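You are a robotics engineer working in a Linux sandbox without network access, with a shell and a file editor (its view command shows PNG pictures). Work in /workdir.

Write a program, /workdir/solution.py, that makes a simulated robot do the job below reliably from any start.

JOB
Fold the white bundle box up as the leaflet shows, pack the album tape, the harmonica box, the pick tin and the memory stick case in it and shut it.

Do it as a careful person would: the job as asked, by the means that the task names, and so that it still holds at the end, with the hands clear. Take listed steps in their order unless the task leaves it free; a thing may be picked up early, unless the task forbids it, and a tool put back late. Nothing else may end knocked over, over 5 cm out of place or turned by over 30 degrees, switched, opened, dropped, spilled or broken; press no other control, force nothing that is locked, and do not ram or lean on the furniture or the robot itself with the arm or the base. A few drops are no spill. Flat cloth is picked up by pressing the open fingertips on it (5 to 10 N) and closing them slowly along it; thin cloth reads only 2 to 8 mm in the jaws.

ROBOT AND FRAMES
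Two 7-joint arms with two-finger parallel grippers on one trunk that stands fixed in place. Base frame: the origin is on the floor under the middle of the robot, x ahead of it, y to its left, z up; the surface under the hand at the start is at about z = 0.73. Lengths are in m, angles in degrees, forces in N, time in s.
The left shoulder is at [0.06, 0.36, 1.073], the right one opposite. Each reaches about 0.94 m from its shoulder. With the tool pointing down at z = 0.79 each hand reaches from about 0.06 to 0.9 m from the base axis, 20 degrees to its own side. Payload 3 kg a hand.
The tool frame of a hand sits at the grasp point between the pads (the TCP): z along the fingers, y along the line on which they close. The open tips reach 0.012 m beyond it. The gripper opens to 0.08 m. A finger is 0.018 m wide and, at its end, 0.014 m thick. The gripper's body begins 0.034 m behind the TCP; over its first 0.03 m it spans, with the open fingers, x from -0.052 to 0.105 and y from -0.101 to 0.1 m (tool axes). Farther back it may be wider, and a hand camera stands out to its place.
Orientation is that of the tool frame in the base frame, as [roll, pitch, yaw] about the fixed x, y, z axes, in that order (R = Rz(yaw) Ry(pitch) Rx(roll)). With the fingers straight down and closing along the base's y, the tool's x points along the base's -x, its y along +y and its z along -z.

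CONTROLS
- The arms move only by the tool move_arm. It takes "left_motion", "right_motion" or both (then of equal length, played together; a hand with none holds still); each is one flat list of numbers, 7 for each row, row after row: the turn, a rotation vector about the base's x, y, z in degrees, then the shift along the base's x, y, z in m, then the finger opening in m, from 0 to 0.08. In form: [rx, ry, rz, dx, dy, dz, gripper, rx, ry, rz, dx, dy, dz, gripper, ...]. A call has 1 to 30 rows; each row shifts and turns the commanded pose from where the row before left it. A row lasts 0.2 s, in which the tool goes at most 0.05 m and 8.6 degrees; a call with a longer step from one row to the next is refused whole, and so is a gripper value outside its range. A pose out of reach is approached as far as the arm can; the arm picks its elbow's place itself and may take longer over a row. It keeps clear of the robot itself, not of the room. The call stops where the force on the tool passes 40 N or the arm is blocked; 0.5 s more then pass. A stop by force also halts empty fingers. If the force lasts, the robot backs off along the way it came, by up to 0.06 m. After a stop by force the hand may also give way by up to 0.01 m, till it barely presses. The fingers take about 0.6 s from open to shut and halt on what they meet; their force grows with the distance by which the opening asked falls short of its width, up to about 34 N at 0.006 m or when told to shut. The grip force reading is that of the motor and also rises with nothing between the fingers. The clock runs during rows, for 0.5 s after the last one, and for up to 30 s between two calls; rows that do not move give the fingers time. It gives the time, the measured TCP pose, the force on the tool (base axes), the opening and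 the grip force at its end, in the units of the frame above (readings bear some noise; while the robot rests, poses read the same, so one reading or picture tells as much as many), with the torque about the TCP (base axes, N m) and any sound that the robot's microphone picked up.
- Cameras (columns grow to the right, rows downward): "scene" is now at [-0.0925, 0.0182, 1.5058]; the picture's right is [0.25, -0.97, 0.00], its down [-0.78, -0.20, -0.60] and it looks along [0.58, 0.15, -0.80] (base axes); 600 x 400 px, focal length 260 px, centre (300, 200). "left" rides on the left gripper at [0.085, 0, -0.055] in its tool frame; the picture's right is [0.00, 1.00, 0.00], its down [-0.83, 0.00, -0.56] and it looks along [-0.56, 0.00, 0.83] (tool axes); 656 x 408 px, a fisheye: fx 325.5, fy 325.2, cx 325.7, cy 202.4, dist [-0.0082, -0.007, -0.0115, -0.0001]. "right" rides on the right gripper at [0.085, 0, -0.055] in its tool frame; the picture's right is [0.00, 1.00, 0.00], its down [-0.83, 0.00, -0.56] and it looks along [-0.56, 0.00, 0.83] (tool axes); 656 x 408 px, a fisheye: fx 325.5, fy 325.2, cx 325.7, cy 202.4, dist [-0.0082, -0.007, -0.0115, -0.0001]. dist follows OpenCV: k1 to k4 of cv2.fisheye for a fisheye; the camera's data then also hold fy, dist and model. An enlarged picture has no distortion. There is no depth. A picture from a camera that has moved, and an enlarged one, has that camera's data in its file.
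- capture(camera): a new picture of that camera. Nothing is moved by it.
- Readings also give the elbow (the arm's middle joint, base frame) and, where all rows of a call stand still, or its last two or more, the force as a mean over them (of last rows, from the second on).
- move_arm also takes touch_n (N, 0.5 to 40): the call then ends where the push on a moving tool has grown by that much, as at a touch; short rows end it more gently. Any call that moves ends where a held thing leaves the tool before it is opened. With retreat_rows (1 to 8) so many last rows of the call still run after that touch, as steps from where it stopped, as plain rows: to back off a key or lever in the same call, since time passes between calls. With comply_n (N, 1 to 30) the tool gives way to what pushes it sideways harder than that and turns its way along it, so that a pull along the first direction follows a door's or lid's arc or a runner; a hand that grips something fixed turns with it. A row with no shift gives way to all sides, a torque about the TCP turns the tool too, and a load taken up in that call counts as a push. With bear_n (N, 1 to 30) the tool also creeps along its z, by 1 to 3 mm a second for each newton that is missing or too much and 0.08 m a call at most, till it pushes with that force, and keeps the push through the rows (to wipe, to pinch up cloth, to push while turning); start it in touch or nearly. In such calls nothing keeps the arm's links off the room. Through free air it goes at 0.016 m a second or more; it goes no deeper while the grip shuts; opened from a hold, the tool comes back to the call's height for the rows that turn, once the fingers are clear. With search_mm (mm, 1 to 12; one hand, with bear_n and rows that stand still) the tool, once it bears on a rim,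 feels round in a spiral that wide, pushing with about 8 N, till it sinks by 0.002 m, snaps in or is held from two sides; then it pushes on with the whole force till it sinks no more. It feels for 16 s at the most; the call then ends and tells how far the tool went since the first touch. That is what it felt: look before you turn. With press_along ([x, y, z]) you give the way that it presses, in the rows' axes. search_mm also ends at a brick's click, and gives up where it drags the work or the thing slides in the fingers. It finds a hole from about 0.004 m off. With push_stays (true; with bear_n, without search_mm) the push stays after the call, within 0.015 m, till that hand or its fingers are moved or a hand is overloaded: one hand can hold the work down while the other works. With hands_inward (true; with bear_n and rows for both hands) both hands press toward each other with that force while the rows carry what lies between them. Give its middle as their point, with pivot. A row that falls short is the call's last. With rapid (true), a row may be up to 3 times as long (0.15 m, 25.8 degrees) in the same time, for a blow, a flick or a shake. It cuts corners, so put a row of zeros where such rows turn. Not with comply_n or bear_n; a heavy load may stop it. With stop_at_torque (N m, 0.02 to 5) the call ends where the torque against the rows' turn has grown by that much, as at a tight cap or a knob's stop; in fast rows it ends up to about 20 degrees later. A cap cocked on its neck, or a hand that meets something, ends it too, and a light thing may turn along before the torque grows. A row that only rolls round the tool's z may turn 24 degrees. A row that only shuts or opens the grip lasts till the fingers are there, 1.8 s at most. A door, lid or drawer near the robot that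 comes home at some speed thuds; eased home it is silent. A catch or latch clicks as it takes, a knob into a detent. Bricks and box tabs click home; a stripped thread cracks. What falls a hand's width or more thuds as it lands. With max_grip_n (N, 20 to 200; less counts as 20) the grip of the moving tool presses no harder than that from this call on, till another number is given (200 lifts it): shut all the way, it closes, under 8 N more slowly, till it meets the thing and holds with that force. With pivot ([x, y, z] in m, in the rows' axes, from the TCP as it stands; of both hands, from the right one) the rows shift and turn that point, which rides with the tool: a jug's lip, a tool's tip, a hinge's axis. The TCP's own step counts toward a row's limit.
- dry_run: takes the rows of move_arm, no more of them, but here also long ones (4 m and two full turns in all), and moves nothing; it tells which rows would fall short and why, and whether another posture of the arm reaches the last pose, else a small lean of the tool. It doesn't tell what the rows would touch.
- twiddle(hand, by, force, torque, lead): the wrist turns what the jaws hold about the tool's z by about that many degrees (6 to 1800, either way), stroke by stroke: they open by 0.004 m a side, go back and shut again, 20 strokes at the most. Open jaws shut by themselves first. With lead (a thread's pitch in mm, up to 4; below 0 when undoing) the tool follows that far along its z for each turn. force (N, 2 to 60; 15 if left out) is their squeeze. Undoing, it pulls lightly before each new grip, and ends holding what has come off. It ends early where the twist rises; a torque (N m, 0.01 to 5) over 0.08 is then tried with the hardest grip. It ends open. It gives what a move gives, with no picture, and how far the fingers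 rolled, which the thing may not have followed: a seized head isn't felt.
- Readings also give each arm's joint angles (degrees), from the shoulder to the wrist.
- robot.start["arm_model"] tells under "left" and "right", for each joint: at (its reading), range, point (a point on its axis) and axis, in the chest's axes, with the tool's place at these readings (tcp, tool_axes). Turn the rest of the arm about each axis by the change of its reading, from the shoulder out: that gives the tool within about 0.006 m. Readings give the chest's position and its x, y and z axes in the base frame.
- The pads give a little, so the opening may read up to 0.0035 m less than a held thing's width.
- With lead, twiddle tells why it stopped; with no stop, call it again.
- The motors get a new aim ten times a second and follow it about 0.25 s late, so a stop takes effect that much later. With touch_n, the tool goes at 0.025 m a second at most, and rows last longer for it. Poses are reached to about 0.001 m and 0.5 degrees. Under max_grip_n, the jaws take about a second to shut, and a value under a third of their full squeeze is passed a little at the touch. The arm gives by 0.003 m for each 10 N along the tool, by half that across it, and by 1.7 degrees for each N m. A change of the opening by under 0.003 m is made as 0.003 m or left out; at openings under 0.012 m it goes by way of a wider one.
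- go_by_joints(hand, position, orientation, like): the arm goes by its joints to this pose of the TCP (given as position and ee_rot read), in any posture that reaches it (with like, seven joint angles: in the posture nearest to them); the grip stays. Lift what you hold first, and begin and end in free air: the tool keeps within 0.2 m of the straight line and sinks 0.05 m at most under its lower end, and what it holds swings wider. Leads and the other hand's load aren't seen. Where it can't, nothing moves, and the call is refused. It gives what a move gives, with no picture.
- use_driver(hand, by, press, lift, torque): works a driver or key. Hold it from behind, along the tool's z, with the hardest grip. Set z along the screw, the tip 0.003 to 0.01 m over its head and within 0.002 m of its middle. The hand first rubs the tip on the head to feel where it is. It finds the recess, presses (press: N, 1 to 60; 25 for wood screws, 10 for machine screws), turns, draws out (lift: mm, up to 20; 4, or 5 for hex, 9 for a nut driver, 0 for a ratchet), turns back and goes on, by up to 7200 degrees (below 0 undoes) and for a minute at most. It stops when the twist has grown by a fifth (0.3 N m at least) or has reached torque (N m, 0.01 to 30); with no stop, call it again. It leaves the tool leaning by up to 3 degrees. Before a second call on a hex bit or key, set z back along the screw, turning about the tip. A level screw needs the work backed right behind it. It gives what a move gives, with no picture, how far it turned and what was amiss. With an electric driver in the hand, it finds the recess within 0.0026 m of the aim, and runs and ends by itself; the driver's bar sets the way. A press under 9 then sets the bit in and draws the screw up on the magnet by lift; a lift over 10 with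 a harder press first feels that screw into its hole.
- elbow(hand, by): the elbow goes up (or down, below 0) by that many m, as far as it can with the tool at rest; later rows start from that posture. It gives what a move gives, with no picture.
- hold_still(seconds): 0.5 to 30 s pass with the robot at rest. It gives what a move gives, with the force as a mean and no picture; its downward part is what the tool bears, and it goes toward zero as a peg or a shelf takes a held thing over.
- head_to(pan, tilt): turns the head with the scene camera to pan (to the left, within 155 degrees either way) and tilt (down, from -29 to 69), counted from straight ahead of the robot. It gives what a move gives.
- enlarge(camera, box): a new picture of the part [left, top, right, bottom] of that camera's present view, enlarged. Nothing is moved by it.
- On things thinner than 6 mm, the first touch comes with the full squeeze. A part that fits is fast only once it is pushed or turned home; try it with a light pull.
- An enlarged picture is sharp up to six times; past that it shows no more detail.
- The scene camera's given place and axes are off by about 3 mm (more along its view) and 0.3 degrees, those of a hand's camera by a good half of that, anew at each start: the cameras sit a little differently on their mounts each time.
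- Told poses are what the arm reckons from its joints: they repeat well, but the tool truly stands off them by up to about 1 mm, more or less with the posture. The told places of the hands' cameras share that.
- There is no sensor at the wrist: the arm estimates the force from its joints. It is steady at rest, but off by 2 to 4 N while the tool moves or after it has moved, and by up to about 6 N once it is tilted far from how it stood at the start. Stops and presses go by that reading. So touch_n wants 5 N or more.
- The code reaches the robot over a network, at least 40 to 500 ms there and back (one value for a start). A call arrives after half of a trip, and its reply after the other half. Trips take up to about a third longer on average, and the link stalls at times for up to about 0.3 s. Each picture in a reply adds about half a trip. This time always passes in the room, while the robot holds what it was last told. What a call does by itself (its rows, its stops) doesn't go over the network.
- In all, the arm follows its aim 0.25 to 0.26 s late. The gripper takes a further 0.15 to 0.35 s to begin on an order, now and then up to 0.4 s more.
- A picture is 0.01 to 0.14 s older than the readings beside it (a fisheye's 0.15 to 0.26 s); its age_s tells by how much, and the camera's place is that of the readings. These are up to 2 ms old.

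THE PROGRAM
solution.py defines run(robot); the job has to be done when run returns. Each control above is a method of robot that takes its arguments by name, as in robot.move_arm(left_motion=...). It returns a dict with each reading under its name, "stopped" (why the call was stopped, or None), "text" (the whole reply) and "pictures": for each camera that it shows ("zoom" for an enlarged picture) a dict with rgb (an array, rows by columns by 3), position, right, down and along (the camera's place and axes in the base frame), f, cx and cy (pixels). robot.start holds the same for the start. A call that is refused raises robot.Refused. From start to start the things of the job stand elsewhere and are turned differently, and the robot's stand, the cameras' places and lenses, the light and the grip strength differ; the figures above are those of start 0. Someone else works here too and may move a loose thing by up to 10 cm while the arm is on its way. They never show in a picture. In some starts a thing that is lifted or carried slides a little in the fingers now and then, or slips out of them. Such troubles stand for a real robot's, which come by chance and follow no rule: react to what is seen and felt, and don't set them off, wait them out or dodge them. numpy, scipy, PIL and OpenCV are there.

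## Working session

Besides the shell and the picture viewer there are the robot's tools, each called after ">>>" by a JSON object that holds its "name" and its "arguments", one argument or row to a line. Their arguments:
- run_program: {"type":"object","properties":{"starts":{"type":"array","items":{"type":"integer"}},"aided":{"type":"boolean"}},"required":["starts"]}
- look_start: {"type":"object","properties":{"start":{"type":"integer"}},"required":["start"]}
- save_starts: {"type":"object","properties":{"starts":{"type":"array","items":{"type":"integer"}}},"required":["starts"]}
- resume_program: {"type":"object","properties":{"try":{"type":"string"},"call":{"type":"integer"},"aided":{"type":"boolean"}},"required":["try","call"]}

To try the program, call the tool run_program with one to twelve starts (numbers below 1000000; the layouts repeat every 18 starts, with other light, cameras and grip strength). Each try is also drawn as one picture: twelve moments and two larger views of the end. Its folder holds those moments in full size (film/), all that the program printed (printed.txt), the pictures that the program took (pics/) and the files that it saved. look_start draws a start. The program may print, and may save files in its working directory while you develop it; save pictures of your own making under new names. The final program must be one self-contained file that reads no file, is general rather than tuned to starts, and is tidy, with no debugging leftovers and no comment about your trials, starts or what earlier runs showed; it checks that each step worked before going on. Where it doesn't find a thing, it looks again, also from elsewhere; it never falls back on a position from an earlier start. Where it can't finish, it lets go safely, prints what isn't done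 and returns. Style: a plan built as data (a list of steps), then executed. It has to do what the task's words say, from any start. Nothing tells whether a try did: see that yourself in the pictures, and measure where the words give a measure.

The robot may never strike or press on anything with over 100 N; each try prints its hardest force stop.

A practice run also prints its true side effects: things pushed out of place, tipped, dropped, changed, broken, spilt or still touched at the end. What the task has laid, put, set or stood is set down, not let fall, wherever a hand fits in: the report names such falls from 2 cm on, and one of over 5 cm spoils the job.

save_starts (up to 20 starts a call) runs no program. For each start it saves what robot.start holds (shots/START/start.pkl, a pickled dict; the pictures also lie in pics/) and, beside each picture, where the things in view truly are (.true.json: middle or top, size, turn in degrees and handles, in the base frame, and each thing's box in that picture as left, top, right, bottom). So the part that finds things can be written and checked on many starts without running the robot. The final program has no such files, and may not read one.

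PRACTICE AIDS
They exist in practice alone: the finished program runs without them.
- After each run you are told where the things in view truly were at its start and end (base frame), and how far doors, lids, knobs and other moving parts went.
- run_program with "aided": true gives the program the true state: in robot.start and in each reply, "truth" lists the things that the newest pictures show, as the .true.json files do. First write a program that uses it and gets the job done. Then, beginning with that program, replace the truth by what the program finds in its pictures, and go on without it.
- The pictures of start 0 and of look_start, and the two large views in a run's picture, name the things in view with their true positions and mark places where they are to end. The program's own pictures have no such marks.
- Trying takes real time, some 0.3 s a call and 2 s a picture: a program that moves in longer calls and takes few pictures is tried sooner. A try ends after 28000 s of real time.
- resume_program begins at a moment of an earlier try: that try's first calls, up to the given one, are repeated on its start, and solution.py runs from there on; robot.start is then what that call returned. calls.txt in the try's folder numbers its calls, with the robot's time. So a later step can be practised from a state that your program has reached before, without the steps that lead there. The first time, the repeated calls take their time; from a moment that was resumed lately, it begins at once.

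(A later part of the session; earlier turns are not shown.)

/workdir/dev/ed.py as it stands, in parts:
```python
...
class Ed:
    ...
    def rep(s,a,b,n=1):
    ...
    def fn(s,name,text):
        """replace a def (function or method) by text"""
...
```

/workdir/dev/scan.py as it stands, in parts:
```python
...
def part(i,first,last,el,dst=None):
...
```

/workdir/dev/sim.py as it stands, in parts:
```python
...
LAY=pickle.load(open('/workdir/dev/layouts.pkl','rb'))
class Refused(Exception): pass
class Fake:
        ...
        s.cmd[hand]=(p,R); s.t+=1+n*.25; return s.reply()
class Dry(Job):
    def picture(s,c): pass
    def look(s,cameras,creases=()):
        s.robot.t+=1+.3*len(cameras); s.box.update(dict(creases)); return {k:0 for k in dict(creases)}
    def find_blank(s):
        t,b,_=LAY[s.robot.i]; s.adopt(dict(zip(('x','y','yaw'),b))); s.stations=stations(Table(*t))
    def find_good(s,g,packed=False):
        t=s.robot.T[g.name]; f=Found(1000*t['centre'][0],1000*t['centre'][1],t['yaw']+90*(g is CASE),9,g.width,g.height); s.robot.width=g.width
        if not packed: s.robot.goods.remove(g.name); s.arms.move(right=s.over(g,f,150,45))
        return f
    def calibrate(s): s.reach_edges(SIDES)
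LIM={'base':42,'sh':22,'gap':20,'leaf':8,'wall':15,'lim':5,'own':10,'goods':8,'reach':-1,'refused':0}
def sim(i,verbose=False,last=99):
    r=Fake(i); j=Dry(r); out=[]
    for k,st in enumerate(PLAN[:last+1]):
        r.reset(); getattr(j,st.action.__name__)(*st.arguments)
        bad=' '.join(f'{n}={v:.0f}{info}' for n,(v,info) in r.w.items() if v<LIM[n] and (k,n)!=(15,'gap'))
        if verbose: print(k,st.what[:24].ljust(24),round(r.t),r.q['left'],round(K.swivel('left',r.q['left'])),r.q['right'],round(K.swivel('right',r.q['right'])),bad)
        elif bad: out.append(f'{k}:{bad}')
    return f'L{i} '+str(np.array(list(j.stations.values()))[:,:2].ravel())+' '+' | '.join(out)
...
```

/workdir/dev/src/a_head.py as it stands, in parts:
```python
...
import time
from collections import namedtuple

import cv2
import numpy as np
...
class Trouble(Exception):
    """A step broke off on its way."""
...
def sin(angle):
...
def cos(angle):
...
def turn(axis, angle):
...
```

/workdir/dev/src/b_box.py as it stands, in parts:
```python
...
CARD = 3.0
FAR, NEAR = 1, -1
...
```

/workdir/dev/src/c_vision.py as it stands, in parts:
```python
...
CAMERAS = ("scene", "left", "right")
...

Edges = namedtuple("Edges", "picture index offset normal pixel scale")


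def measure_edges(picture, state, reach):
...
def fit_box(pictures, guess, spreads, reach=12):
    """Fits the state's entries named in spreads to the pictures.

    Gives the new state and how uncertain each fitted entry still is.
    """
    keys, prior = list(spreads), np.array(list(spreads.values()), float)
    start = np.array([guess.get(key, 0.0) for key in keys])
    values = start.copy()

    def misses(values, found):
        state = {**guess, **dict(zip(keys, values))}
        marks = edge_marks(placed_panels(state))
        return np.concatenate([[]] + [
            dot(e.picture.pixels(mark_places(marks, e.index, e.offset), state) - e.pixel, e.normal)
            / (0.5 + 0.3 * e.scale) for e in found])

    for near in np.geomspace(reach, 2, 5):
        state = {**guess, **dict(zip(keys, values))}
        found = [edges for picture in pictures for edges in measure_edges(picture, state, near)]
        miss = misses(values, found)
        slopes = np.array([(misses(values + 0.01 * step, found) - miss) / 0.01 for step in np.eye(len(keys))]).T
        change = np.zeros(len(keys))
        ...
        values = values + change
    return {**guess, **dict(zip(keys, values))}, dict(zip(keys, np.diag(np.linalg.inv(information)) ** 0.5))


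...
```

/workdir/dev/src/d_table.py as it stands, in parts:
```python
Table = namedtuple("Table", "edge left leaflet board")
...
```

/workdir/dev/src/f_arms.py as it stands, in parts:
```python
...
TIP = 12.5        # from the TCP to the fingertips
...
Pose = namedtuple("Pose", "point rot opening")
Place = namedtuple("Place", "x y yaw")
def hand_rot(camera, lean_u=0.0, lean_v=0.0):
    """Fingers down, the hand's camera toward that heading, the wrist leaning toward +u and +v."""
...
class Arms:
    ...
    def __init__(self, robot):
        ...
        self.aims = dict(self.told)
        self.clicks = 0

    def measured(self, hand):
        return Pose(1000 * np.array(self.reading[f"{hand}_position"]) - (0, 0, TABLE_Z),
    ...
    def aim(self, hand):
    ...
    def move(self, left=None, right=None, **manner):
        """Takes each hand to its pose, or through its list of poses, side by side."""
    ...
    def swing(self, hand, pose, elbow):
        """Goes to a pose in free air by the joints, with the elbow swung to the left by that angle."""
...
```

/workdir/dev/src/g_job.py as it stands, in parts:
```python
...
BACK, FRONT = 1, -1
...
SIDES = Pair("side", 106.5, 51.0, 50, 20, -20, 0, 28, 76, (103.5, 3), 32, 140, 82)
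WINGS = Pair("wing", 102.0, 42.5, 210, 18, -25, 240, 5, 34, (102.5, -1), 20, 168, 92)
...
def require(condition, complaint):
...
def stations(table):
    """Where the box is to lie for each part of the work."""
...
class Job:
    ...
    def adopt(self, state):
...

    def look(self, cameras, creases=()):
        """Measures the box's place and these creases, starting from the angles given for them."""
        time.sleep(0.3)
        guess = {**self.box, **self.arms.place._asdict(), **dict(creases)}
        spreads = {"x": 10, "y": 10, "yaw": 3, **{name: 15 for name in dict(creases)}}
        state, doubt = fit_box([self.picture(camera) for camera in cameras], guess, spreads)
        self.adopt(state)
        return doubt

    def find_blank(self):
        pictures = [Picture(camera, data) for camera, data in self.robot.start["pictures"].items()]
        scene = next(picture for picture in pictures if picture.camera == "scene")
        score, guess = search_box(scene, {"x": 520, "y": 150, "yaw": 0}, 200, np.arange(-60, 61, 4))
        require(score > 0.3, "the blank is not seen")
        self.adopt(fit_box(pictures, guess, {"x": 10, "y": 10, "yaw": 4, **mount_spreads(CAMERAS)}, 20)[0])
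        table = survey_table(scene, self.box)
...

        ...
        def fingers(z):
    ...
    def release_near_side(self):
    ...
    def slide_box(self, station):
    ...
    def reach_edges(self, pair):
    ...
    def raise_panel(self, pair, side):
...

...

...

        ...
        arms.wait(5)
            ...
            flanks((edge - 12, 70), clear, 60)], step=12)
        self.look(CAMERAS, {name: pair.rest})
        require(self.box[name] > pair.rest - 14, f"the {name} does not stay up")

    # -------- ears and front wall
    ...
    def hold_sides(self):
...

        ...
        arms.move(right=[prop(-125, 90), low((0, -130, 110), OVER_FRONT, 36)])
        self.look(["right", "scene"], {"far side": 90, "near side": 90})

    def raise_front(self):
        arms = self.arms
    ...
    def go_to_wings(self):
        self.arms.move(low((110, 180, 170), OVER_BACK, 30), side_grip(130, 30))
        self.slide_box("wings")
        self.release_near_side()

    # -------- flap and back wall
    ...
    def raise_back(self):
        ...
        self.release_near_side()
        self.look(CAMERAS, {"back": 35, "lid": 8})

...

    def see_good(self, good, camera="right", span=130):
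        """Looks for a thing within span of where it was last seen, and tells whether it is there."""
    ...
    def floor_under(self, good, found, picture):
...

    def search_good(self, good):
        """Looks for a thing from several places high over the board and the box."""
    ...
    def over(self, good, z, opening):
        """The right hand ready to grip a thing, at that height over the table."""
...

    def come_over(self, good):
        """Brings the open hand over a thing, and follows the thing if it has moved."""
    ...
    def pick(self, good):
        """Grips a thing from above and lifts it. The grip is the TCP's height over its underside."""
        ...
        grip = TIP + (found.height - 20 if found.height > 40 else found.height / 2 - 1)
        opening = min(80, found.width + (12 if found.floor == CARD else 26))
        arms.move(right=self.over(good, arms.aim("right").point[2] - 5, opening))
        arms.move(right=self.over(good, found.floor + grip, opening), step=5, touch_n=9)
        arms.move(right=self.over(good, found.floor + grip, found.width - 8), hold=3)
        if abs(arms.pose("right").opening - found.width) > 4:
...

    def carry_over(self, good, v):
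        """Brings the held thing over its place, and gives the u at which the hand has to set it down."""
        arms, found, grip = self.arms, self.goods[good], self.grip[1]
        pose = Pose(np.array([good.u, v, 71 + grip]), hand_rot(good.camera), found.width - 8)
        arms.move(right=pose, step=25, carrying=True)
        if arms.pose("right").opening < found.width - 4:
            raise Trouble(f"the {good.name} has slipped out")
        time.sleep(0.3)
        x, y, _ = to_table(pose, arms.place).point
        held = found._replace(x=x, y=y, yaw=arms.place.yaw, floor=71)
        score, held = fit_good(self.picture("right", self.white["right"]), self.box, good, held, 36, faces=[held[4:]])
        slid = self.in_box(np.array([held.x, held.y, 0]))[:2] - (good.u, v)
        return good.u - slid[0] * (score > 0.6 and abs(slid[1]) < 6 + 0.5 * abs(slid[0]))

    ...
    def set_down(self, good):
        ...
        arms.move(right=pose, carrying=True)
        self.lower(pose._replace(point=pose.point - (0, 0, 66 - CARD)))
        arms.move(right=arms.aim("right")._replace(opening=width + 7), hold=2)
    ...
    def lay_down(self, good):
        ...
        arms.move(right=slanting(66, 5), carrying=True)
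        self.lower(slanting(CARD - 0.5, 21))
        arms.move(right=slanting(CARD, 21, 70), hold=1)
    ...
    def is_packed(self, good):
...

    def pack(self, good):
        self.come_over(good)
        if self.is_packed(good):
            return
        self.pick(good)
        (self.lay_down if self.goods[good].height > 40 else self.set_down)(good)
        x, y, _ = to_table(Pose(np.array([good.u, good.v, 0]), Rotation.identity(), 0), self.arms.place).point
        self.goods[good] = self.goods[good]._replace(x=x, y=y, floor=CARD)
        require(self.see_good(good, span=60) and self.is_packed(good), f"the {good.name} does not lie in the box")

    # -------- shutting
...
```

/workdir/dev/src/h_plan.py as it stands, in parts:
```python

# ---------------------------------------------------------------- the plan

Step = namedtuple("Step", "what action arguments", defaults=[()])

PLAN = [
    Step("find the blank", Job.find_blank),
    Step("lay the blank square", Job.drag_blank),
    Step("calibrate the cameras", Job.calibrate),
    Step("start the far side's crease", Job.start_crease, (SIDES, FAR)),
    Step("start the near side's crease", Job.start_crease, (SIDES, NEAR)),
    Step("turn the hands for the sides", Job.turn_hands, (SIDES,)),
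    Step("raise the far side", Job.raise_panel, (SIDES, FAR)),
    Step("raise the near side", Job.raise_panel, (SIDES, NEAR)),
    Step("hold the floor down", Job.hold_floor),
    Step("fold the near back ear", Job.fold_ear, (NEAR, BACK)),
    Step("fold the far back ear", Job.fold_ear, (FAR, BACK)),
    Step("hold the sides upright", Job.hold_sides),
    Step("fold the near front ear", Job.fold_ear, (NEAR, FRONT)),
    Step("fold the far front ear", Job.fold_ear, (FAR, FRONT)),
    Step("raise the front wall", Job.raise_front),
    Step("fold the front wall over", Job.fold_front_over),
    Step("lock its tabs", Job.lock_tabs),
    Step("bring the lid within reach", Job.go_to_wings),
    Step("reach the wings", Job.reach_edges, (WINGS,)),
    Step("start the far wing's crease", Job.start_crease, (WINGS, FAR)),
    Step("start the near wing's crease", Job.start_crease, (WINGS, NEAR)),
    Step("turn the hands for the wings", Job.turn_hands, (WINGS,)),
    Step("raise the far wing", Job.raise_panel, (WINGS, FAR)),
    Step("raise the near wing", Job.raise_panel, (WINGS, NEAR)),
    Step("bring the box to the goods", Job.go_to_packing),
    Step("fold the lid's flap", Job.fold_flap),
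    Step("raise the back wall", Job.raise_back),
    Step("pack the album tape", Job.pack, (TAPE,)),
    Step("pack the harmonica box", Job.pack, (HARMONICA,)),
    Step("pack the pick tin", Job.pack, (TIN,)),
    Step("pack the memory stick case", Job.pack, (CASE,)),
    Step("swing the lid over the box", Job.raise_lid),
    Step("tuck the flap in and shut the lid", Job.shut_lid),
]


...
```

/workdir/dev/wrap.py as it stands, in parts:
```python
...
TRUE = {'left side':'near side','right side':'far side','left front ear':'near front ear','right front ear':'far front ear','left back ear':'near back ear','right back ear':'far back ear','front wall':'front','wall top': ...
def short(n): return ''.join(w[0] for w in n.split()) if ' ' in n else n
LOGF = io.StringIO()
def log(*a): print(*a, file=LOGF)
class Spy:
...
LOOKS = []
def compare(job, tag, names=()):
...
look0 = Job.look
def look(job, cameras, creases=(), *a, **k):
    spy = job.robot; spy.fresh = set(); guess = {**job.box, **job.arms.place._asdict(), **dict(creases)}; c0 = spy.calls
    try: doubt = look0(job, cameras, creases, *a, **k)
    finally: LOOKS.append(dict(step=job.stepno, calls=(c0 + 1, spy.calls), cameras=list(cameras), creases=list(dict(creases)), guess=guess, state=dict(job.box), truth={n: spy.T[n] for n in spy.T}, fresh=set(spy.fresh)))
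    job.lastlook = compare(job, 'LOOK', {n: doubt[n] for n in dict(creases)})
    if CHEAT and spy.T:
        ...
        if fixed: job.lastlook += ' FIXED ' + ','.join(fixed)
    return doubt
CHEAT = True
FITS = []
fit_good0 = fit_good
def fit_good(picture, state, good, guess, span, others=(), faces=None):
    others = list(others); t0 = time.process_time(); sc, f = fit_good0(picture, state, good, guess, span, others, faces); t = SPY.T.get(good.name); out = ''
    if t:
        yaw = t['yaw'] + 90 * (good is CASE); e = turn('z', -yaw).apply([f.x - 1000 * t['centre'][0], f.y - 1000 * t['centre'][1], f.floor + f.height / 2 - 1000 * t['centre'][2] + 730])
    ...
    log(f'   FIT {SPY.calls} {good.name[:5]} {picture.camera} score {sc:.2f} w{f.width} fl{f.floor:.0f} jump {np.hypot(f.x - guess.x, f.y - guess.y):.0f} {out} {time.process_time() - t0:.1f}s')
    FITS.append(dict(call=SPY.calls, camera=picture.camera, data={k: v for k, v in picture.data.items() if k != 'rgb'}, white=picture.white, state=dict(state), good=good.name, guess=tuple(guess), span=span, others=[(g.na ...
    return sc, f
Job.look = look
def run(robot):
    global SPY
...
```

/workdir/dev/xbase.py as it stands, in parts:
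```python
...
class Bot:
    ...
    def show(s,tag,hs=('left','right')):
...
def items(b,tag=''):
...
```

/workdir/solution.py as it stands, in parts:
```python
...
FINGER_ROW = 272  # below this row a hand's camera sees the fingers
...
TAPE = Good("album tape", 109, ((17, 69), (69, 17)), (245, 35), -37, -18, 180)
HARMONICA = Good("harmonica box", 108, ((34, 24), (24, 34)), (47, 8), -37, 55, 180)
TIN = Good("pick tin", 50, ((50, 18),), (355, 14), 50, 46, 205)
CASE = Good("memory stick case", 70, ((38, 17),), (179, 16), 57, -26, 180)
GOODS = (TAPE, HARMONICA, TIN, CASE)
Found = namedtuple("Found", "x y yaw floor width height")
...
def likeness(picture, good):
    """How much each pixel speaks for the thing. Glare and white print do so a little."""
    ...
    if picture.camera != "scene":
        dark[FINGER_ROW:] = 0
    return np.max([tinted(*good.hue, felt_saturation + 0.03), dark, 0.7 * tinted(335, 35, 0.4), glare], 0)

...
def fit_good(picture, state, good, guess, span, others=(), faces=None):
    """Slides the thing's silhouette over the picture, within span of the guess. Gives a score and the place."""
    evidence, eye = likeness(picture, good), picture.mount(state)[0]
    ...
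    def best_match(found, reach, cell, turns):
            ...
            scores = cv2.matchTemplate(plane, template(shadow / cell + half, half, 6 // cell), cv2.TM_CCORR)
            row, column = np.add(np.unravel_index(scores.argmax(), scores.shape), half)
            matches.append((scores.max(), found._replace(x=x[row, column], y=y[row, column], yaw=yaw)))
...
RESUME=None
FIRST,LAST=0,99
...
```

View /tmp/a.png

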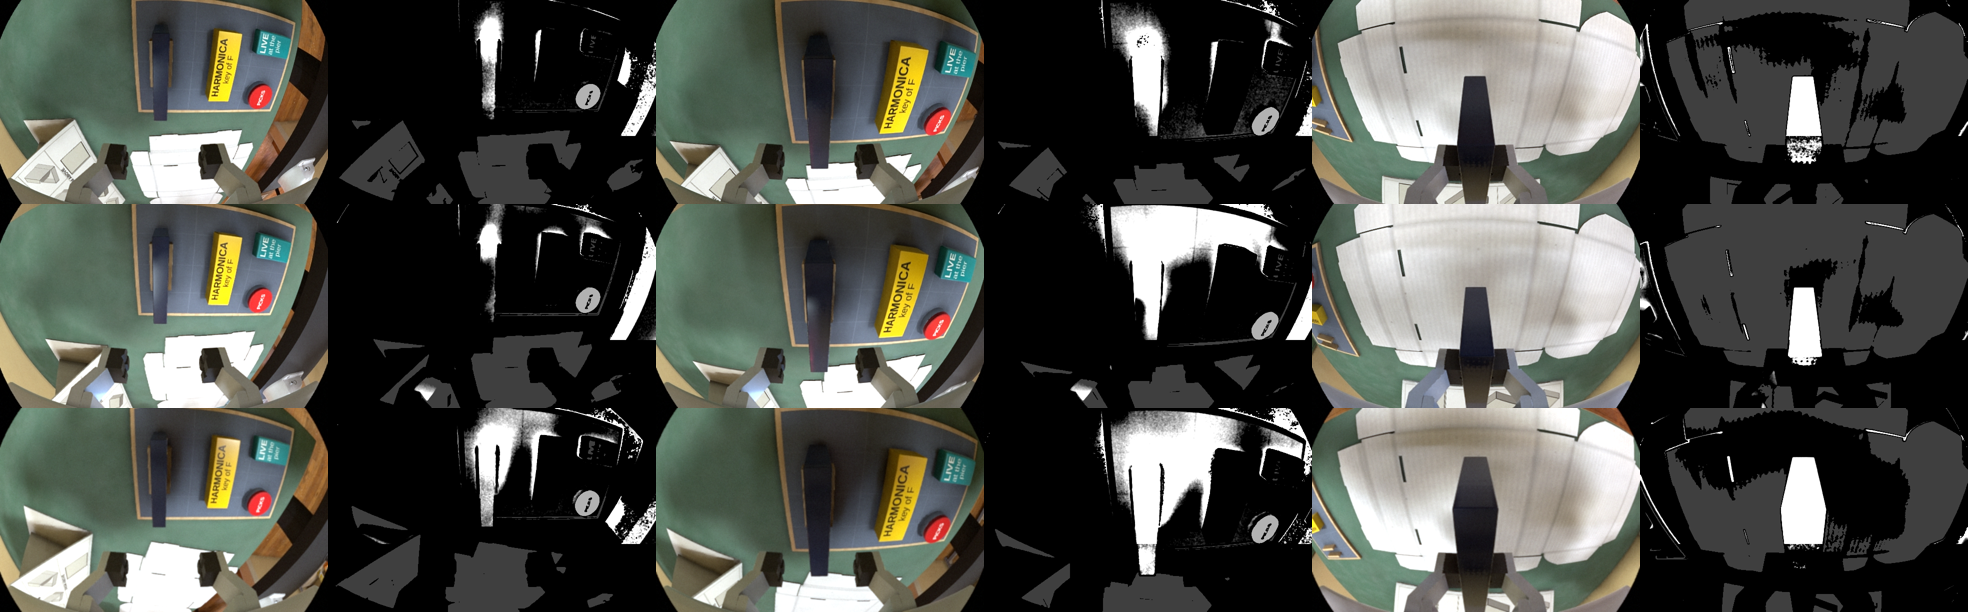

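```bash
cd /workdir/dev; export OMP_NUM_THREADS=1; python - <<'E'
from ed import Ed
with Ed('c_') as e:
    e.rep('''    Gives the new state and how uncertain each fitted entry still is.
''','''    Gives the new state, how uncertain each fitted entry still is, and how many edge points agree.
''')
    e.rep('''    return {**guess, **dict(zip(keys, values))}, dict(zip(keys, np.diag(np.linalg.inv(information)) ** 0.5))
''','''    doubt = np.diag(np.linalg.inv(information)) ** 0.5
    return Fit({**guess, **dict(zip(keys, values))}, dict(zip(keys, doubt)), (abs(miss + slopes @ change) < 1.2).sum())
''')
    e.rep('''pixel scale")
''','''pixel scale")
Fit = namedtuple("Fit", "state doubt support")
''')
with Ed('e_') as e:
    e.rep('''        dark[FINGER_ROW:] = 0
''','''        dark[FINGER_ROW:] /= 2
''')
    e.rep('others=(), faces=None):','others=(), faces=None, stay=0.0):')
    e.rep('''"""Slides the thing's silhouette over the picture, within span of the guess. Gives a score and the place."""''','''"""Slides the thing's silhouette over the picture, within span of the guess, which is favoured by stay.

    Gives the best score and place.
    """''')
    e.rep('''            row, column = np.add''','''            scores += stay * (np.hypot(x - guess.x, y - guess.y) < 3)[half:-half, half:-half]
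            row, column = np.add''')
    e.s+='''

def near_end(picture, state, good, middle, heading):
    """How far a held thing reaches from the middle of its underside, along the heading toward the camera."""
    reach = np.arange(5.0, 86.0)
    pixels = picture.pixels(middle + np.outer(reach, (cos(heading), sin(heading), 0)), state)
    seen = cv2.remap(likeness(picture, good).astype(np.float32), pixels[None].astype(np.float32), None, cv2.INTER_LINEAR)
    return reach[np.cumsum(seen[0] - 0.4).argmax()]
'''
with Ed('f_') as e:
    e.rep('''        self.clicks = 0

''','''        self.clicks = 0

''')
with Ed('g_') as e:
    e.fn('look','''
    def look(self, cameras, creases=()):
        """Measures the box's place and these creases, starting from the angles given for them."""
        time.sleep(0.3)
        pictures, creases = [self.picture(camera) for camera in cameras], dict(creases)
        spreads = {"x": 10, "y": 10, "yaw": 3, **dict.fromkeys(creases, 15)}
        fit = fit_box(pictures, {**self.box, **self.arms.place._asdict(), **creases}, spreads)
        for name in creases:
            for angle in range(0, 101, 20) if fit.doubt[name] > 3 else ():
                other = fit_box(pictures, {**fit.state, name: angle}, spreads)
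                if other.support > fit.support + 10 and other.doubt[name] < 2:
                    fit = other
        self.adopt(fit.state)
        return fit
''')
    e.fn('see_good','''
    def see_good(self, good, camera="right", span=130, stay=0.0):
        """Looks for a thing within span of where it was last seen, and tells whether it is there."""
        time.sleep(0.3)
        picture, found = self.picture(camera, self.white[camera]), self.goods[good]
        others = [(other, self.goods[other]) for other in GOODS[:GOODS.index(good)]]
        for _ in range(2):
            score, found = fit_good(picture, self.box, good, found, span, others, stay=stay)
            floor = self.floor_under(good, found, picture)
            if score < 0.9 or floor == found.floor:
                break
            found, span = found._replace(floor=floor), 30
        if score >= 0.9:
            self.goods[good] = found
        return score >= 0.9
''')
    e.fn('search_good','''
    def find_good(self, good):
        """Looks down on a thing. If it is not where it was, it is sought from high over the box and the board."""
        last, box = self.goods[good], self.arms.place
        views = [("right", 40, -100), ("right", 0, -300), ("right", -150, -250), ("scene", -100, -420)]
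        for view in [None] + views:
            if view:
                self.goods[good] = last
                self.arms.move(right=Pose(np.array([*view[1:], 250]), hand_rot(180), 60))
                if not self.see_good(good, view[0], 330):
                    continue
            self.hover(good, 70)
            if self.see_good(good):
                return
        self.goods[good] = last
        raise Trouble(f"the {good.name} is not seen")
''')
    e.fn('come_over','''
    def hover(self, good, rise):
        found = self.goods[good]
        z = TIP + max(62, found.floor + found.height + 20) + rise
        self.arms.move(right=self.over(good, z, min(80, found.width + (12 if found.floor == CARD else 26))))

    def come_over(self, good):
        """Brings the open hand close over a thing, and makes sure that the thing is still there."""
        for _ in range(4):
            before = self.goods[good]
            self.hover(good, 0)
            if self.see_good(good, stay=0.3) and np.hypot(*np.subtract(self.goods[good], before)[:2]) < 6:
                return
            self.hover(good, 70)
            self.find_good(good)
        raise Trouble(f"the {good.name} is not seen clearly")
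''')
    e.rep('''        opening = min(80, found.width + (12 if found.floor == CARD else 26))
        arms.move(right=self.over(good, arms.aim("right").point[2] - 5, opening))
        arms.move(right=self.over(good, found.floor + grip, opening), step=5, touch_n=9)
''','''        arms.move(right=self.over(good, found.floor + grip, arms.aim("right").opening), step=5, touch_n=9)
''')
    e.fn('carry_over','''
    def carry_over(self, good, v):
        """Brings the held thing over its place. Gives the u for the hand, allowing for a slide in the fingers."""
        arms, width, grip = self.arms, self.goods[good].width, self.grip[1]
        arms.move(right=Pose(np.array([good.u, v, 71 + grip]), hand_rot(good.camera), width - 8), step=25, carrying=True)
        if arms.pose("right").opening < width - 4:
            raise Trouble(f"the {good.name} has slipped out")
        time.sleep(0.3)
        reach = near_end(self.picture("right", self.white["right"]), self.box, good,
                         arms.measured("right").point - (0, 0, grip), arms.place.yaw + good.camera)
        slid = reach - good.length / 2
        return good.u + (slid if abs(slid) > 3 and reach > 8 else 0)
''')
    e.fn('lower','''
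    def lower(self, good, pose):
        """Lowers the held thing till it stands, at the pose or on something a little higher."""
        try:
            self.arms.move(right=pose, step=5, spin=2, carrying=True, touch_n=9)
        except Trouble:
            if self.arms.pose("right").point[2] > pose.point[2] + 26:
                raise
        x, y, _ = self.arms.measured("right").point
        self.goods[good], self.grip = self.goods[good]._replace(x=x, y=y, yaw=self.arms.place.yaw, floor=CARD), None
''')
    e.rep('self.lower(pose._replace','self.lower(good, pose._replace'); e.rep('self.lower(slanting','self.lower(good, slanting')
    e.fn('pack','''
    def pack(self, good):
        self.find_good(good)
        if self.is_packed(good):
            return
        self.come_over(good)
        self.pick(good)
        (self.lay_down if self.goods[good].height > 40 else self.set_down)(good)
        require(self.see_good(good, span=60) and self.is_packed(good), f"the {good.name} does not lie in the box")
''')
    e.rep('''        self.look(CAMERAS, {name: pair.rest})
        require(self.box[name] > pair.rest - 14, f"the {name} does not stay up")
''','''        self.look(CAMERAS, {name: pair.rest})
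''')
    e.rep('''        self.look(["right", "scene"], {"far side": 90, "near side": 90})
''','''        self.look(["right", "scene"], {"far side": 90, "near side": 90})
        require(self.shows({"far side": 83, "near side": 83}), "the sides are not upright")
''')
    e.rep('''    def find_blank(self):''','''    def shows(self, goal):
        """Whether each of these creases was last seen folded by at least its angle."""
        return all(self.box.get(name, 0) >= angle for name, angle in goal.items())

    def find_blank(self):''')
    e.s+='''
    # -------- after trouble

    def let_go(self):
        """Puts back what is held, opens the fingers and draws both hands up."""
        arms = self.arms
        if self.grip:
            (good, grip), self.grip = self.grip, None
            found, pose = self.goods[good], arms.aim("right")
            with suppress(Trouble):
                pose.point[2] = 71 + grip
                arms.move(right=[pose, self.over(good, 71 + grip, pose.opening)], step=20, carrying=True)
                arms.move(right=self.over(good, found.floor + grip, pose.opening), step=5, touch_n=9)
        for hand in ("right", "left") * 2:
            pose = arms.pose(hand)
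            if pose.point[2] < 170:
                opened = pose._replace(opening=min(80, pose.opening + 10))
                drawn = pose.point + pose.rot.apply([0, 0, -50])
                with suppress(Trouble):
                    arms.move(**{hand: [opened, opened, opened._replace(point=drawn),
                                        opened._replace(point=np.r_[drawn[:2], max(drawn[2], 190)])]}, step=15)

    def look_afresh(self, creases):
        """Brings both hands high over the box, and finds it and the angles of these creases again."""
        self.arms.swing("left", Pose(np.array([70, 250, 250]), hand_rot(180), 60), 0)
        self.arms.swing("right", Pose(np.array([-30, -130, 210]), hand_rot(180), 60), 0)
        self.look(CAMERAS, {name: self.box.get(name, 0) for name in creases})
'''
with Ed('a_') as e:
    e.rep('from collections import namedtuple\n','from collections import namedtuple\nfrom contextlib import suppress\n')
open('src/h_plan.py','w').write('''

# ---------------------------------------------------------------- the plan

# A goal names creases and the least angles that they have to show. A step or stage is skipped where
# its goal is already met. A stage is begun anew when one of its steps breaks off.
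Step = namedtuple("Step", "what action arguments goal", defaults=[(), {}])
Stage = namedtuple("Stage", "what goal steps")

PLAN = [
    Stage("lay the blank ready", {}, [
        Step("find the blank and the goods", Job.find_blank),
        Step("lay the blank square", Job.drag_blank),
        Step("calibrate the cameras", Job.calibrate)]),
    Stage("raise the sides", {"far side": 68, "near side": 68}, [
        Step("reach the sides", Job.reach_edges, (SIDES,)),
        Step("start the far side's crease", Job.start_crease, (SIDES, FAR), {"far side": 5}),
        Step("start the near side's crease", Job.start_crease, (SIDES, NEAR), {"near side": 5}),
        Step("turn the hands", Job.turn_hands, (SIDES,)),
        Step("raise the far side", Job.raise_panel, (SIDES, FAR), {"far side": 68}),
        Step("raise the near side", Job.raise_panel, (SIDES, NEAR), {"near side": 68})]),
    Stage("fold the ears in and lock the front wall over them", {"front": 84}, [
        Step("hold the floor down", Job.hold_floor),
        Step("fold the near back ear", Job.fold_ear, (NEAR, BACK), {"near back ear": 75}),
        Step("fold the far back ear", Job.fold_ear, (FAR, BACK), {"far back ear": 75}),
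        Step("hold the sides upright", Job.hold_sides),
        Step("fold the near front ear", Job.fold_ear, (NEAR, FRONT), {"near front ear": 75}),
        Step("fold the far front ear", Job.fold_ear, (FAR, FRONT), {"far front ear": 75}),
        Step("raise the front wall", Job.raise_front, (), {"front": 18}),
        Step("fold the front wall over", Job.fold_front_over),
        Step("lock its tabs", Job.lock_tabs)]),
    Stage("fold the lid's wings", {"far wing": 80, "near wing": 80}, [
        Step("bring the lid within reach", Job.go_to_wings),
        Step("reach the wings", Job.reach_edges, (WINGS,)),
        Step("start the far wing's crease", Job.start_crease, (WINGS, FAR), {"far wing": 5}),
        Step("start the near wing's crease", Job.start_crease, (WINGS, NEAR), {"near wing": 5}),
        Step("turn the hands", Job.turn_hands, (WINGS,)),
        Step("raise the far wing", Job.raise_panel, (WINGS, FAR), {"far wing": 80}),
        Step("raise the near wing", Job.raise_panel, (WINGS, NEAR), {"near wing": 80})]),
    Stage("fold the lid's flap and raise the back wall", {"flap": 45, "back": 22}, [
        Step("bring the box to the goods", Job.go_to_packing),
        Step("fold the flap", Job.fold_flap, (), {"flap": 45}),
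        Step("raise the back wall", Job.raise_back, (), {"back": 22})]),
    *(Stage(f"pack the {good.name}", {}, [Step(f"pack the {good.name}", Job.pack, (good,))]) for good in GOODS),
    Stage("shut the lid", {"back": 84, "lid": 85}, [
        Step("swing the lid over the box", Job.raise_lid),
        Step("tuck the flap in and press the lid home", Job.shut_lid)]),
]


def take_step(job, step):
    """Takes a step, and takes it again if it has run its course without result."""
    if step.goal and job.shows(step.goal):
        return
    for _ in range(3):
        try:
            step.action(job, *step.arguments)
            require(job.shows(step.goal), "the card has sprung back")
            return
        except Unfinished as complaint:
            print(f"{step.what}: {complaint}")
    raise Trouble(f"could not {step.what}")


def perform(job, stage):
    """Works through a stage, and tells whether it got done."""
    creases = {name for part in (stage, *stage.steps) for name in part.goal}
    for attempt in range(4):
        try:
            if attempt and job.white:
                job.look_afresh(sorted(creases))
                if stage.goal and job.shows(stage.goal):
                    return True
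            for step in stage.steps:
                take_step(job, step)
            if job.shows(stage.goal):
                return True
        except (Trouble, job.robot.Refused) as trouble:
            print(f"{stage.what}: {trouble}")
        job.let_go()
    return False


def run(robot):
    job = Job(robot)
    for number, stage in enumerate(PLAN):
        if not perform(job, stage):
            print("Not done: " + "; ".join(rest.what for rest in PLAN[number:]))
            return
    print("The box is folded, packed and shut.")
''')
s=open('wrap.py').read()
s=s.replace("    try: doubt = look0(job, cameras, creases, *a, **k)","    t0 = time.process_time()\n    try: fit = look0(job, cameras, creases, *a, **k); doubt = fit.doubt")
s=s.replace("job.lastlook = compare(job, 'LOOK', {n: doubt[n] for n in dict(creases)})","job.lastlook = compare(job, f'LOOK n{fit.support} d{max(doubt[\"x\"], doubt[\"y\"]):.1f} {time.process_time() - t0:.0f}s', {n: doubt[n] for n in dict(creases)})")
s=s.replace("    return doubt\n","    return fit\n")
s=s.replace("others=(), faces=None):","others=(), faces=None, stay=0.):").replace("span, others, faces); t =","span, others, faces, stay); t =").replace("faces=faces, truth","faces=faces, stay=stay, truth")
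a=s.index('def run(robot):')
s=s[:a]+'''near_end0 = near_end
def near_end(picture, state, good, middle, heading):
    r = near_end0(picture, state, good, middle, heading); t = SPY.T.get(good.name)
    if t: log(f'   HELD slid {r - good.length / 2:.0f} true', turn('z', -heading).apply(1000 * np.array(t['centre']) - (0, 0, 730) - middle), t['tilt'])
    return r
STEPS = [step for stage in PLAN for step in stage.steps]
class Stop(BaseException): pass
print0 = print
def print(*a): print0(' !', *a); log(' !!', *a)
take_step0, perform0, run0 = take_step, perform, run
STATES = {}
def snap(job, k):
    st = {n: v for n, v in job.__dict__.items() if n not in ('robot', 'arms')}; st['stations'] = {n: tuple(v) for n, v in job.stations.items()}; st['goods'] = {g.name: tuple(v) for g, v in job.goods.items()}; st['grip'] = None
    st['arms'] = dict(place=tuple(job.arms.place), **{n: {h: (p.point, p.rot.as_quat(), p.opening) for h, p in getattr(job.arms, n).items()} for n in ('told', 'aims')})
    STATES.setdefault(k, (SPY.calls, pickle.dumps(st)))
def take_step(job, step):
    global FIRST
    k = [s is step for s in STEPS].index(True)
    if k < FIRST: return
    FIRST = 0; snap(job, k)
    if k > LAST: raise Stop()
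    job.stepno, job.lastlook = k, ''; log(f'== {k} {step.what} (call {SPY.calls})')
    try: take_step0(job, step)
    except Trouble as e: log(traceback.format_exc(limit=-5)); print0(k, 'TROUBLE at call', SPY.calls); raise
    if 'FIXED' in job.lastlook or VERBOSE: print0(k, round(SPY.t), job.lastlook)
def perform(job, stage):
    if [s is stage.steps[-1] for s in STEPS].index(True) < FIRST: return True
    return perform0(job, stage)
init0 = Job.__init__
def init(job, spy):
    init0(job, spy); spy.job = job
    if RESUME:
        st = pickle.loads(base64.b64decode(RESUME[1])); arms = st.pop('arms'); job.__dict__.update(st)
        job.arms.place = Place(*arms['place'])
        for k in ('told', 'aims'): setattr(job.arms, k, {h: Pose(p, Rotation.from_quat(q), g) for h, (p, q, g) in arms[k].items()})
    job.stations = {n: Place(*v) for n, v in job.stations.items()}; job.goods = {g: Found(*job.goods[g.name]) for g in GOODS if g.name in job.goods}
Job.__init__ = init
VERBOSE = False
def run(robot):
    global SPY
    SPY = spy = Spy(robot, RESUME[0] if RESUME else 0)
    try: run0(spy)
    except Stop: pass
    except Exception as e: print0('CRASH', repr(e)); log(traceback.format_exc())
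    finally:
        if spy.T:
            spy.fresh = set()
            for c in CAMERAS: spy.capture(camera=c)
            print0('END', *[f'{short(n)}={spy.T[n]["now"]:.0f}' for n in TRUE.values() if n in spy.T])
        open('log.txt', 'w').write(LOGF.getvalue()); pickle.dump(dict(states=STATES, looks=LOOKS, joints=spy.joints, fits=FITS), open('dev.pkl', 'wb'))
'''
open('wrap.py','w').write(s)
E
cat > /tmp/x.py <<'E'
init1 = Job.__init__
def init2(job, spy):
    init1(job, spy)
    job.white = {'right': np.array([218., 185, 174]), 'scene': np.array([208., 181, 169]), 'left': None}
    job.goods = {TAPE: Found(572, -175, 7, 9, 17, 69), HARMONICA: Found(561, -85, 7, 9, 34, 24), TIN: Found(599, 5, 0, 9, 50, 18), CASE: Found(505, -7, 97, 9, 38, 17)}
Job.__init__ = init2
FIRST = 28; VERBOSE = True
E
python build.py 097_8 27 99 /tmp/x.py
```

```text
try 097_start8 call 231
```

>>> {"name": "resume_program", "arguments": {
  "try": "097_start8",
  "call": 231,
  "aided": true
}}

```text
start 8: the program crashed; ended at 407 s after 3 calls; force stops 0; side effects: none; picture: runs/099_start8/film.png
truly, at the start (base frame, m): white bundle box middle [0.561, 0.267, 0.731], turned -2.0 degrees; album tape middle [0.572, -0.175, 0.773], turned -173.0 degrees; white bundle box inside top [0.562, 0.269, 0.733], turned -2.0 degrees; harmonica box middle [0.561, -0.085, 0.751], turned -173.0 degrees; pick tin middle [0.599, 0.005, 0.748], turned -173.0 degrees; memory stick case middle [0.505, -0.007, 0.747], turned -173.0 degrees; bundle goods board middle [0.56, -0.08, 0.742], turned -173.0 degrees; white bundle box front wall middle [0.558, 0.155, 0.731], turned to -0.0 degrees (shut 90.0, open 0.0); white bundle box wall top middle [0.557, 0.126, 0.731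], turned to -0.0 degrees (shut 90.0, open 0.0); white bundle box left side middle [0.429, 0.271, 0.731], turned to 0.0 degrees (shut 90.0, open 0.0); white bundle box back wall middle [0.565, 0.379, 0.731], turned to -0.0 degrees (shut 90.0, open 0.0); white bundle box right side middle [0.694, 0.263, 0.731], turned to 0.0 degrees (shut 90.0, open 0.0); white bundle box inner wall middle [0.556, 0.097, 0.731], turned to -0.0 degrees (shut 90.0, open 0.0); white bundle box left front ear middle [0.426, 0.158, 0.731], turned to -0.0 degrees (shut 90.0, open 0.0); white bundle box right front ear middle [0.69, 0.15, 0.731], turned to -0.0 degrees (shut 90.0, open 0.0); white bundle box left back ear middle [0.433, 0.383, 0.731], turned to 0.0 degrees (shut 90.0, open 0.0)
truly, at the end (base frame, m): white bundle box middle [0.509, 0.189, 0.731], turned 5.0 degrees; album tape middle [0.572, -0.175, 0.773], turned -173.0 degrees; white bundle box inside top [0.509, 0.19, 0.733], turned 5.0 degrees; harmonica box middle [0.561, -0.085, 0.751], turned -173.0 degrees; pick tin middle [0.599, 0.005, 0.748], turned -173.0 degrees; memory stick case middle [0.505, -0.007, 0.747], turned -173.0 degrees; white bundle box lid flap middle [0.487, 0.437, 0.887], turned to 56.6 degrees (shut 90.0, open 0.0); white bundle box left side middle [0.403, 0.179, 0.757], turned to 89.9 degrees (shut 90.0, open 0.0); white bundle box left front ear middle [0.44, 0.098, 0.757], turned to 89.6 degrees (shut 90.0, open 0.0); white bundle box wall top middle [0.517, 0.105, 0.783], turned to 85.4 degrees (shut 90.0, open 0.0); white bundle box left back ear middle [0.424, 0.267, 0.757], turned to 85.2 degrees (shut 90.0, open 0.0); white bundle box inner wall middle [0.517, 0.109, 0.758], turned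 to 93.8 degrees (shut 90.0, open 0.0); white bundle box lid middle [0.492, 0.379, 0.812], turned to 9.9 degrees (shut 90.0, open 0.0); white bundle box front wall middle [0.517, 0.102, 0.757], turned to 89.5 degrees (shut 90.0, open 0.0); white bundle box right lid wing middle [0.592, 0.378, 0.829], turned to 98.4 degrees (shut 90.0, open 0.0); white bundle box left lid wing middle [0.392, 0.359, 0.829], turned to 91.4 degrees (shut 90.0, open 0.0)
truly, parts that move: white bundle box front wall turns from 90 (shut) to 0 (open) degrees: -0 at the start, -0 to 90.5 on the way, 89.5 at the end; white bundle box wall top turns from 90 (shut) to 0 (open) degrees: -0 at the start, -0 to 96.3 on the way, 85.4 at the end; white bundle box left side turns from 90 (shut) to 0 (open) degrees: 0 at the start, 0 to 91.1 on the way, 89.9 at the end; white bundle box back wall turns from 90 (shut) to 0 (open) degrees: -0 at the start, -1.8 to 87.1 on the way, 31.6 at the end; white bundle box right side turns from 90 (shut) to 0 (open) degrees: 0 at the start, 0 to 90 on the way, 89.7 at the end; white bundle box inner wall turns from 90 (shut) to 0 (open) degrees: -0 at the start, -0 to 109.6 on the way, 93.8 at the end; white bundle box left front ear turns from 90 (shut) to 0 (open) degrees: -0 at the start, -0 to 89.6 on the way, 89.6 at the end; white bundle box right front ear turns from 90 (shut) to 0 (open) degrees: -0 at the start, -0 to -0 on the way, -0 at the end
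CRASH TypeError("print() got an unexpected keyword argument 'file'")
END ns=90 fs=90 nfe=90 nbe=85 fbe=88 front=90 top=85 inner=94 back=32 lid=10 nw=91 fw=98 flap=57
Traceback (most recent call last):
  File "solution.py", line 1460, in run
    try: run0(spy)
         ~~~~^^^^^
  File "solution.py", line 1347, in run
    if not perform(job, stage):
           ~~~~~~~^^^^^^^^^^^^
  File "solution.py", line 1446, in perform
    return perform0(job, stage)
  File "solution.py", line 1335, in perform
    take_step(job, step)
    ~~~~~~~~~^^^^^^^^^^^
  File "solution.py", line 1440, in take_step
    job.stepno, job.lastlook = k, ''; log(f'== {k} {step.what} (call {SPY.calls})')
                                      ~~~^^^^^^^^^^^^^^^^^^^^^^^^^^^^^^^^^^^^^^^^^^
  File "solution.py", line 1359, in log
    def log(*a): print(*a, file=LOGF)
                 ~~~~~^^^^^^^^^^^^^^^
TypeError: print() got an unexpected keyword argument 'file'

During handling of the above exception, another exception occurred:

Traceback (most recent call last):
  File "solution.py", line 1462, in run
    except Exception as e: print0('CRASH', repr(e)); log(traceback.format_exc())
                                                     ~~~^^^^^^^^^^^^^^^^^^^^^^^^
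  File "solution.py", line 1359, in log
    def log(*a): print(*a, file=LOGF)
                 ~~~~~^^^^^^^^^^^^^^^
TypeError: print() got an unexpected keyword argument 'file'
```

```bash
cd /workdir/dev; export OMP_NUM_THREADS=1; sed -i "s/^def log(\*a): .*/def log(*a): LOGF.write(' '.join(map(str, a)) + '\\\\n')/" wrap.py; grep -n "^def log" wrap.py; python - <<'E'
from ed import Ed
with Ed('g_') as e:
    e.rep('''        self.release_near_side()
        self.look(CAMERAS, {"back": 35, "lid": 8})''','''        self.look(CAMERAS, {"back": 35, "lid": 8})''')
    e.rep('''        self.slide_box("wings")
        self.release_near_side()
''','''        self.slide_box("wings")
''')
with Ed('h_') as e:
    e.rep('''Job.go_to_wings),
''','''Job.go_to_wings),
        Step("let go of the box", Job.release_near_side),
''')
    e.rep('''{"back": 22})]),''','''{"back": 22}),
        Step("let go of the box", Job.release_near_side)]),''')
s=open('sim.py').read()
s=s.replace("class Refused","PLAN=[st for stage in PLAN for st in stage.steps]\nclass Refused",1)
a=s.index("    def find_good"); b=s.index("    def calibrate")
s=s[:a]+'''    def see_good(s,g,*a,**k):
        s.robot.width=g.faces[0][0]; s.robot.t+=1.2
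        if g.name in s.robot.goods: s.robot.goods.remove(g.name)
        elif g is TAPE and s.goods[g].floor==CARD: s.goods[g]=s.goods[g]._replace(width=69,height=17)
        return True
'''+s[b:]
s=s.replace("s.stations=stations(Table(*t))","s.stations=stations(Table(*t)); T=s.robot.T; s.white=dict(right=0)\n        for g in GOODS: t=T[g.name]; s.goods[g]=Found(1000*t['centre'][0],1000*t['centre'][1],t['yaw']+90*(g is CASE),9,*g.faces[0])")
s=s.replace("def picture(s,c): pass","def picture(s,*c): pass").replace("class Dry","near_end=lambda p,s,g,*a: g.length/2\nclass Dry").replace("def calibrate(s): s.reach_edges(SIDES)","def calibrate(s): s.reach_edges(SIDES)\ntime.sleep=lambda t: 0").replace("(15,'gap')","(17,'gap')")
open('sim.py','w').write(s)
E
python sim.py 8 | awk '{print $1,$2,$3,$4,$5,$NF}' | tr '\n' ';'; echo; sed -i 's/FIRST = 28/FIRST = 30/' /tmp/x.py;  python build.py 097_8 27 99 /tmp/x.py
```

```text
9:def log(*a): LOGF.write(' '.join(map(str, a)) + '\n')
0 find the blank and -1;1 lay the blank square -7;2 calibrate the cameras 25 -7;3 reach the sides 32 -7;4 start the far side's gap=19fore/l7;5 start the near side's gap=14fore/l7;6 turn the hands 84 3;7 raise the far side 0;8 raise the near side 2;9 hold the floor down -6;10 fold the near back -6;11 fold the far back -6;12 hold the sides upright -5;13 fold the near front -5;14 fold the far front -7;15 raise the front wall 4;16 fold the front wall gap=10box/body;17 lock its tabs 259 -5;18 bring the lid within -15;19 let go of the -14;20 reach the wings 281 -5;21 start the far wing's -8;22 start the near wing's -11;23 turn the hands 334 3;24 raise the far wing 1;25 raise the near wing 2;26 bring the box to -8;27 fold the flap 425 -8;28 raise the back wall -8;29 let go of the -7;30 pack the album tape 5;31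 pack the harmonica box 6;32 pack the pick tin 4;33 pack the memory stick 9;34 swing the lid over -18;35 tuck the flap in -14;L8 [518. 304. 588. 225. 189.];
try 097_start8 call 231
```

>>> {"name": "resume_program", "arguments": {
  "try": "097_start8",
  "call": 231,
  "aided": true
}}

```text
start 8: the program ran to its end; ended at 410 s after 5 calls; force stops 0; side effects: none; picture: runs/100_start8/film.png
truly, at the start (base frame, m): white bundle box middle [0.561, 0.267, 0.731], turned -2.0 degrees; album tape middle [0.572, -0.175, 0.773], turned -173.0 degrees; white bundle box inside top [0.562, 0.269, 0.733], turned -2.0 degrees; harmonica box middle [0.561, -0.085, 0.751], turned -173.0 degrees; pick tin middle [0.599, 0.005, 0.748], turned -173.0 degrees; memory stick case middle [0.505, -0.007, 0.747], turned -173.0 degrees; bundle goods board middle [0.56, -0.08, 0.742], turned -173.0 degrees; white bundle box front wall middle [0.558, 0.155, 0.731], turned to -0.0 degrees (shut 90.0, open 0.0); white bundle box wall top middle [0.557, 0.126, 0.731], turned to -0.0 degrees (shut 90.0, open 0.0); white bundle box left side middle [0.429, 0.271, 0.731], turned to 0.0 degrees (shut 90.0, open 0.0); white bundle box back wall middle [0.565, 0.379, 0.731], turned to -0.0 degrees (shut 90.0, open 0.0); white bundle box right side middle [0.694, 0.263, 0.731], turned to 0.0 degrees (shut 90.0, open 0.0); white bundle box inner wall middle [0.556, 0.097, 0.731], turned to -0.0 degrees (shut 90.0, open 0.0); white bundle box left front ear middle [0.426, 0.158, 0.731], turned to -0.0 degrees (shut 90.0, open 0.0); white bundle box right front ear middle [0.69, 0.15, 0.731], turned to -0.0 degrees (shut 90.0, open 0.0); white bundle box left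 back ear middle [0.433, 0.383, 0.731], turned to 0.0 degrees (shut 90.0, open 0.0)
truly, at the end (base frame, m): white bundle box middle [0.509, 0.189, 0.731], turned 5.0 degrees; album tape middle [0.572, -0.175, 0.773], turned -173.0 degrees; white bundle box inside top [0.509, 0.19, 0.733], turned 5.0 degrees; harmonica box middle [0.561, -0.085, 0.751], turned -173.0 degrees; pick tin middle [0.599, 0.005, 0.748], turned -173.0 degrees; memory stick case middle [0.505, -0.007, 0.747], turned -173.0 degrees; white bundle box lid flap middle [0.487, 0.437, 0.887], turned to 56.6 degrees (shut 90.0, open 0.0); white bundle box lid middle [0.492, 0.379, 0.812], turned to 9.9 degrees (shut 90.0, open 0.0); white bundle box right lid wing middle [0.592, 0.378, 0.829], turned to 98.4 degrees (shut 90.0, open 0.0); white bundle box left lid wing middle [0.392, 0.359, 0.829], turned to 91.4 degrees (shut 90.0, open 0.0); bundle goods board middle [0.56, -0.08, 0.742], turned -173.0 degrees; white bundle box back wall middle [0.5, 0.297, 0.745], turned to 31.6 degrees (shut 90.0, open 0.0); white bundle box right back ear middle [0.58, 0.28, 0.757], turned to 87.8 degrees (shut 90.0, open 0.0); white bundle box left back ear middle [0.424, 0.267, 0.757], turned to 85.2 degrees (shut 90.0, open 0.0); white bundle box wall top middle [0.517, 0.105, 0.783], turned to 85.4 degrees (shut 90.0, open 0.0); white bundle box front wall middle [0.517, 0.102, 0.757], turned to 89.5 degrees (shut 90.0, open 0.0)
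truly, parts that move: white bundle box front wall turns from 90 (shut) to 0 (open) degrees: -0 at the start, -0 to 89.5 on the way, 89.5 at the end; white bundle box wall top turns from 90 (shut) to 0 (open) degrees: -0 at the start, -0 to 85.4 on the way, 85.4 at the end; white bundle box left side turns from 90 (shut) to 0 (open) degrees: 0 at the start, 0 to 89.9 on the way, 89.9 at the end; white bundle box back wall turns from 90 (shut) to 0 (open) degrees: -0 at the start, -0 to 31.6 on the way, 31.6 at the end; white bundle box right side turns from 90 (shut) to 0 (open) degrees: 0 at the start, 0 to 0 on the way, 0 at the end; white bundle box inner wall turns from 90 (shut) to 0 (open) degrees: -0 at the start, -0 to 93.8 on the way, 93.8 at the end; white bundle box left front ear turns from 90 (shut) to 0 (open) degrees: -0 at the start, -0 to 89.6 on the way, 89.6 at the end; white bundle box right front ear turns from 90 (shut) to 0 (open) degrees: -0 at the start, -0 to -0 on the way, -0 at the end
CRASH error("OpenCV(4.12.0) /io/opencv/modules/imgproc/src/color.simd_helpers.hpp:94: error: (-2:Unspecified error) in function 'cv::impl::{anonymous}::CvtHelper<VScn, VDcn, VDepth, sizePolicy>::CvtHelper(cv::InputArray, cv::OutputArray, int) [with VScn = cv::impl::{anonymous}::Set<3, 4>; VDcn = cv::impl::{anonymous}::Set<3>; VDepth = cv::impl::{anonymous}::Set<0, 5>; cv::impl::{anonymous}::SizePolicy sizePolicy = cv::impl::<unnamed>::NONE; cv::InputArray = const cv::_InputArray&; cv::OutputArray = const cv::_OutputArray&]'\n> Unsupported depth of input image:\n>     'VDepth::contains(depth)'\n> where\n>     'depth' is 6 (CV_64F)\n")
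END ns=90 nfe=90 nbe=85 fbe=88 front=90 top=85 inner=94 back=32 lid=10 nw=91 fw=98 flap=57
```

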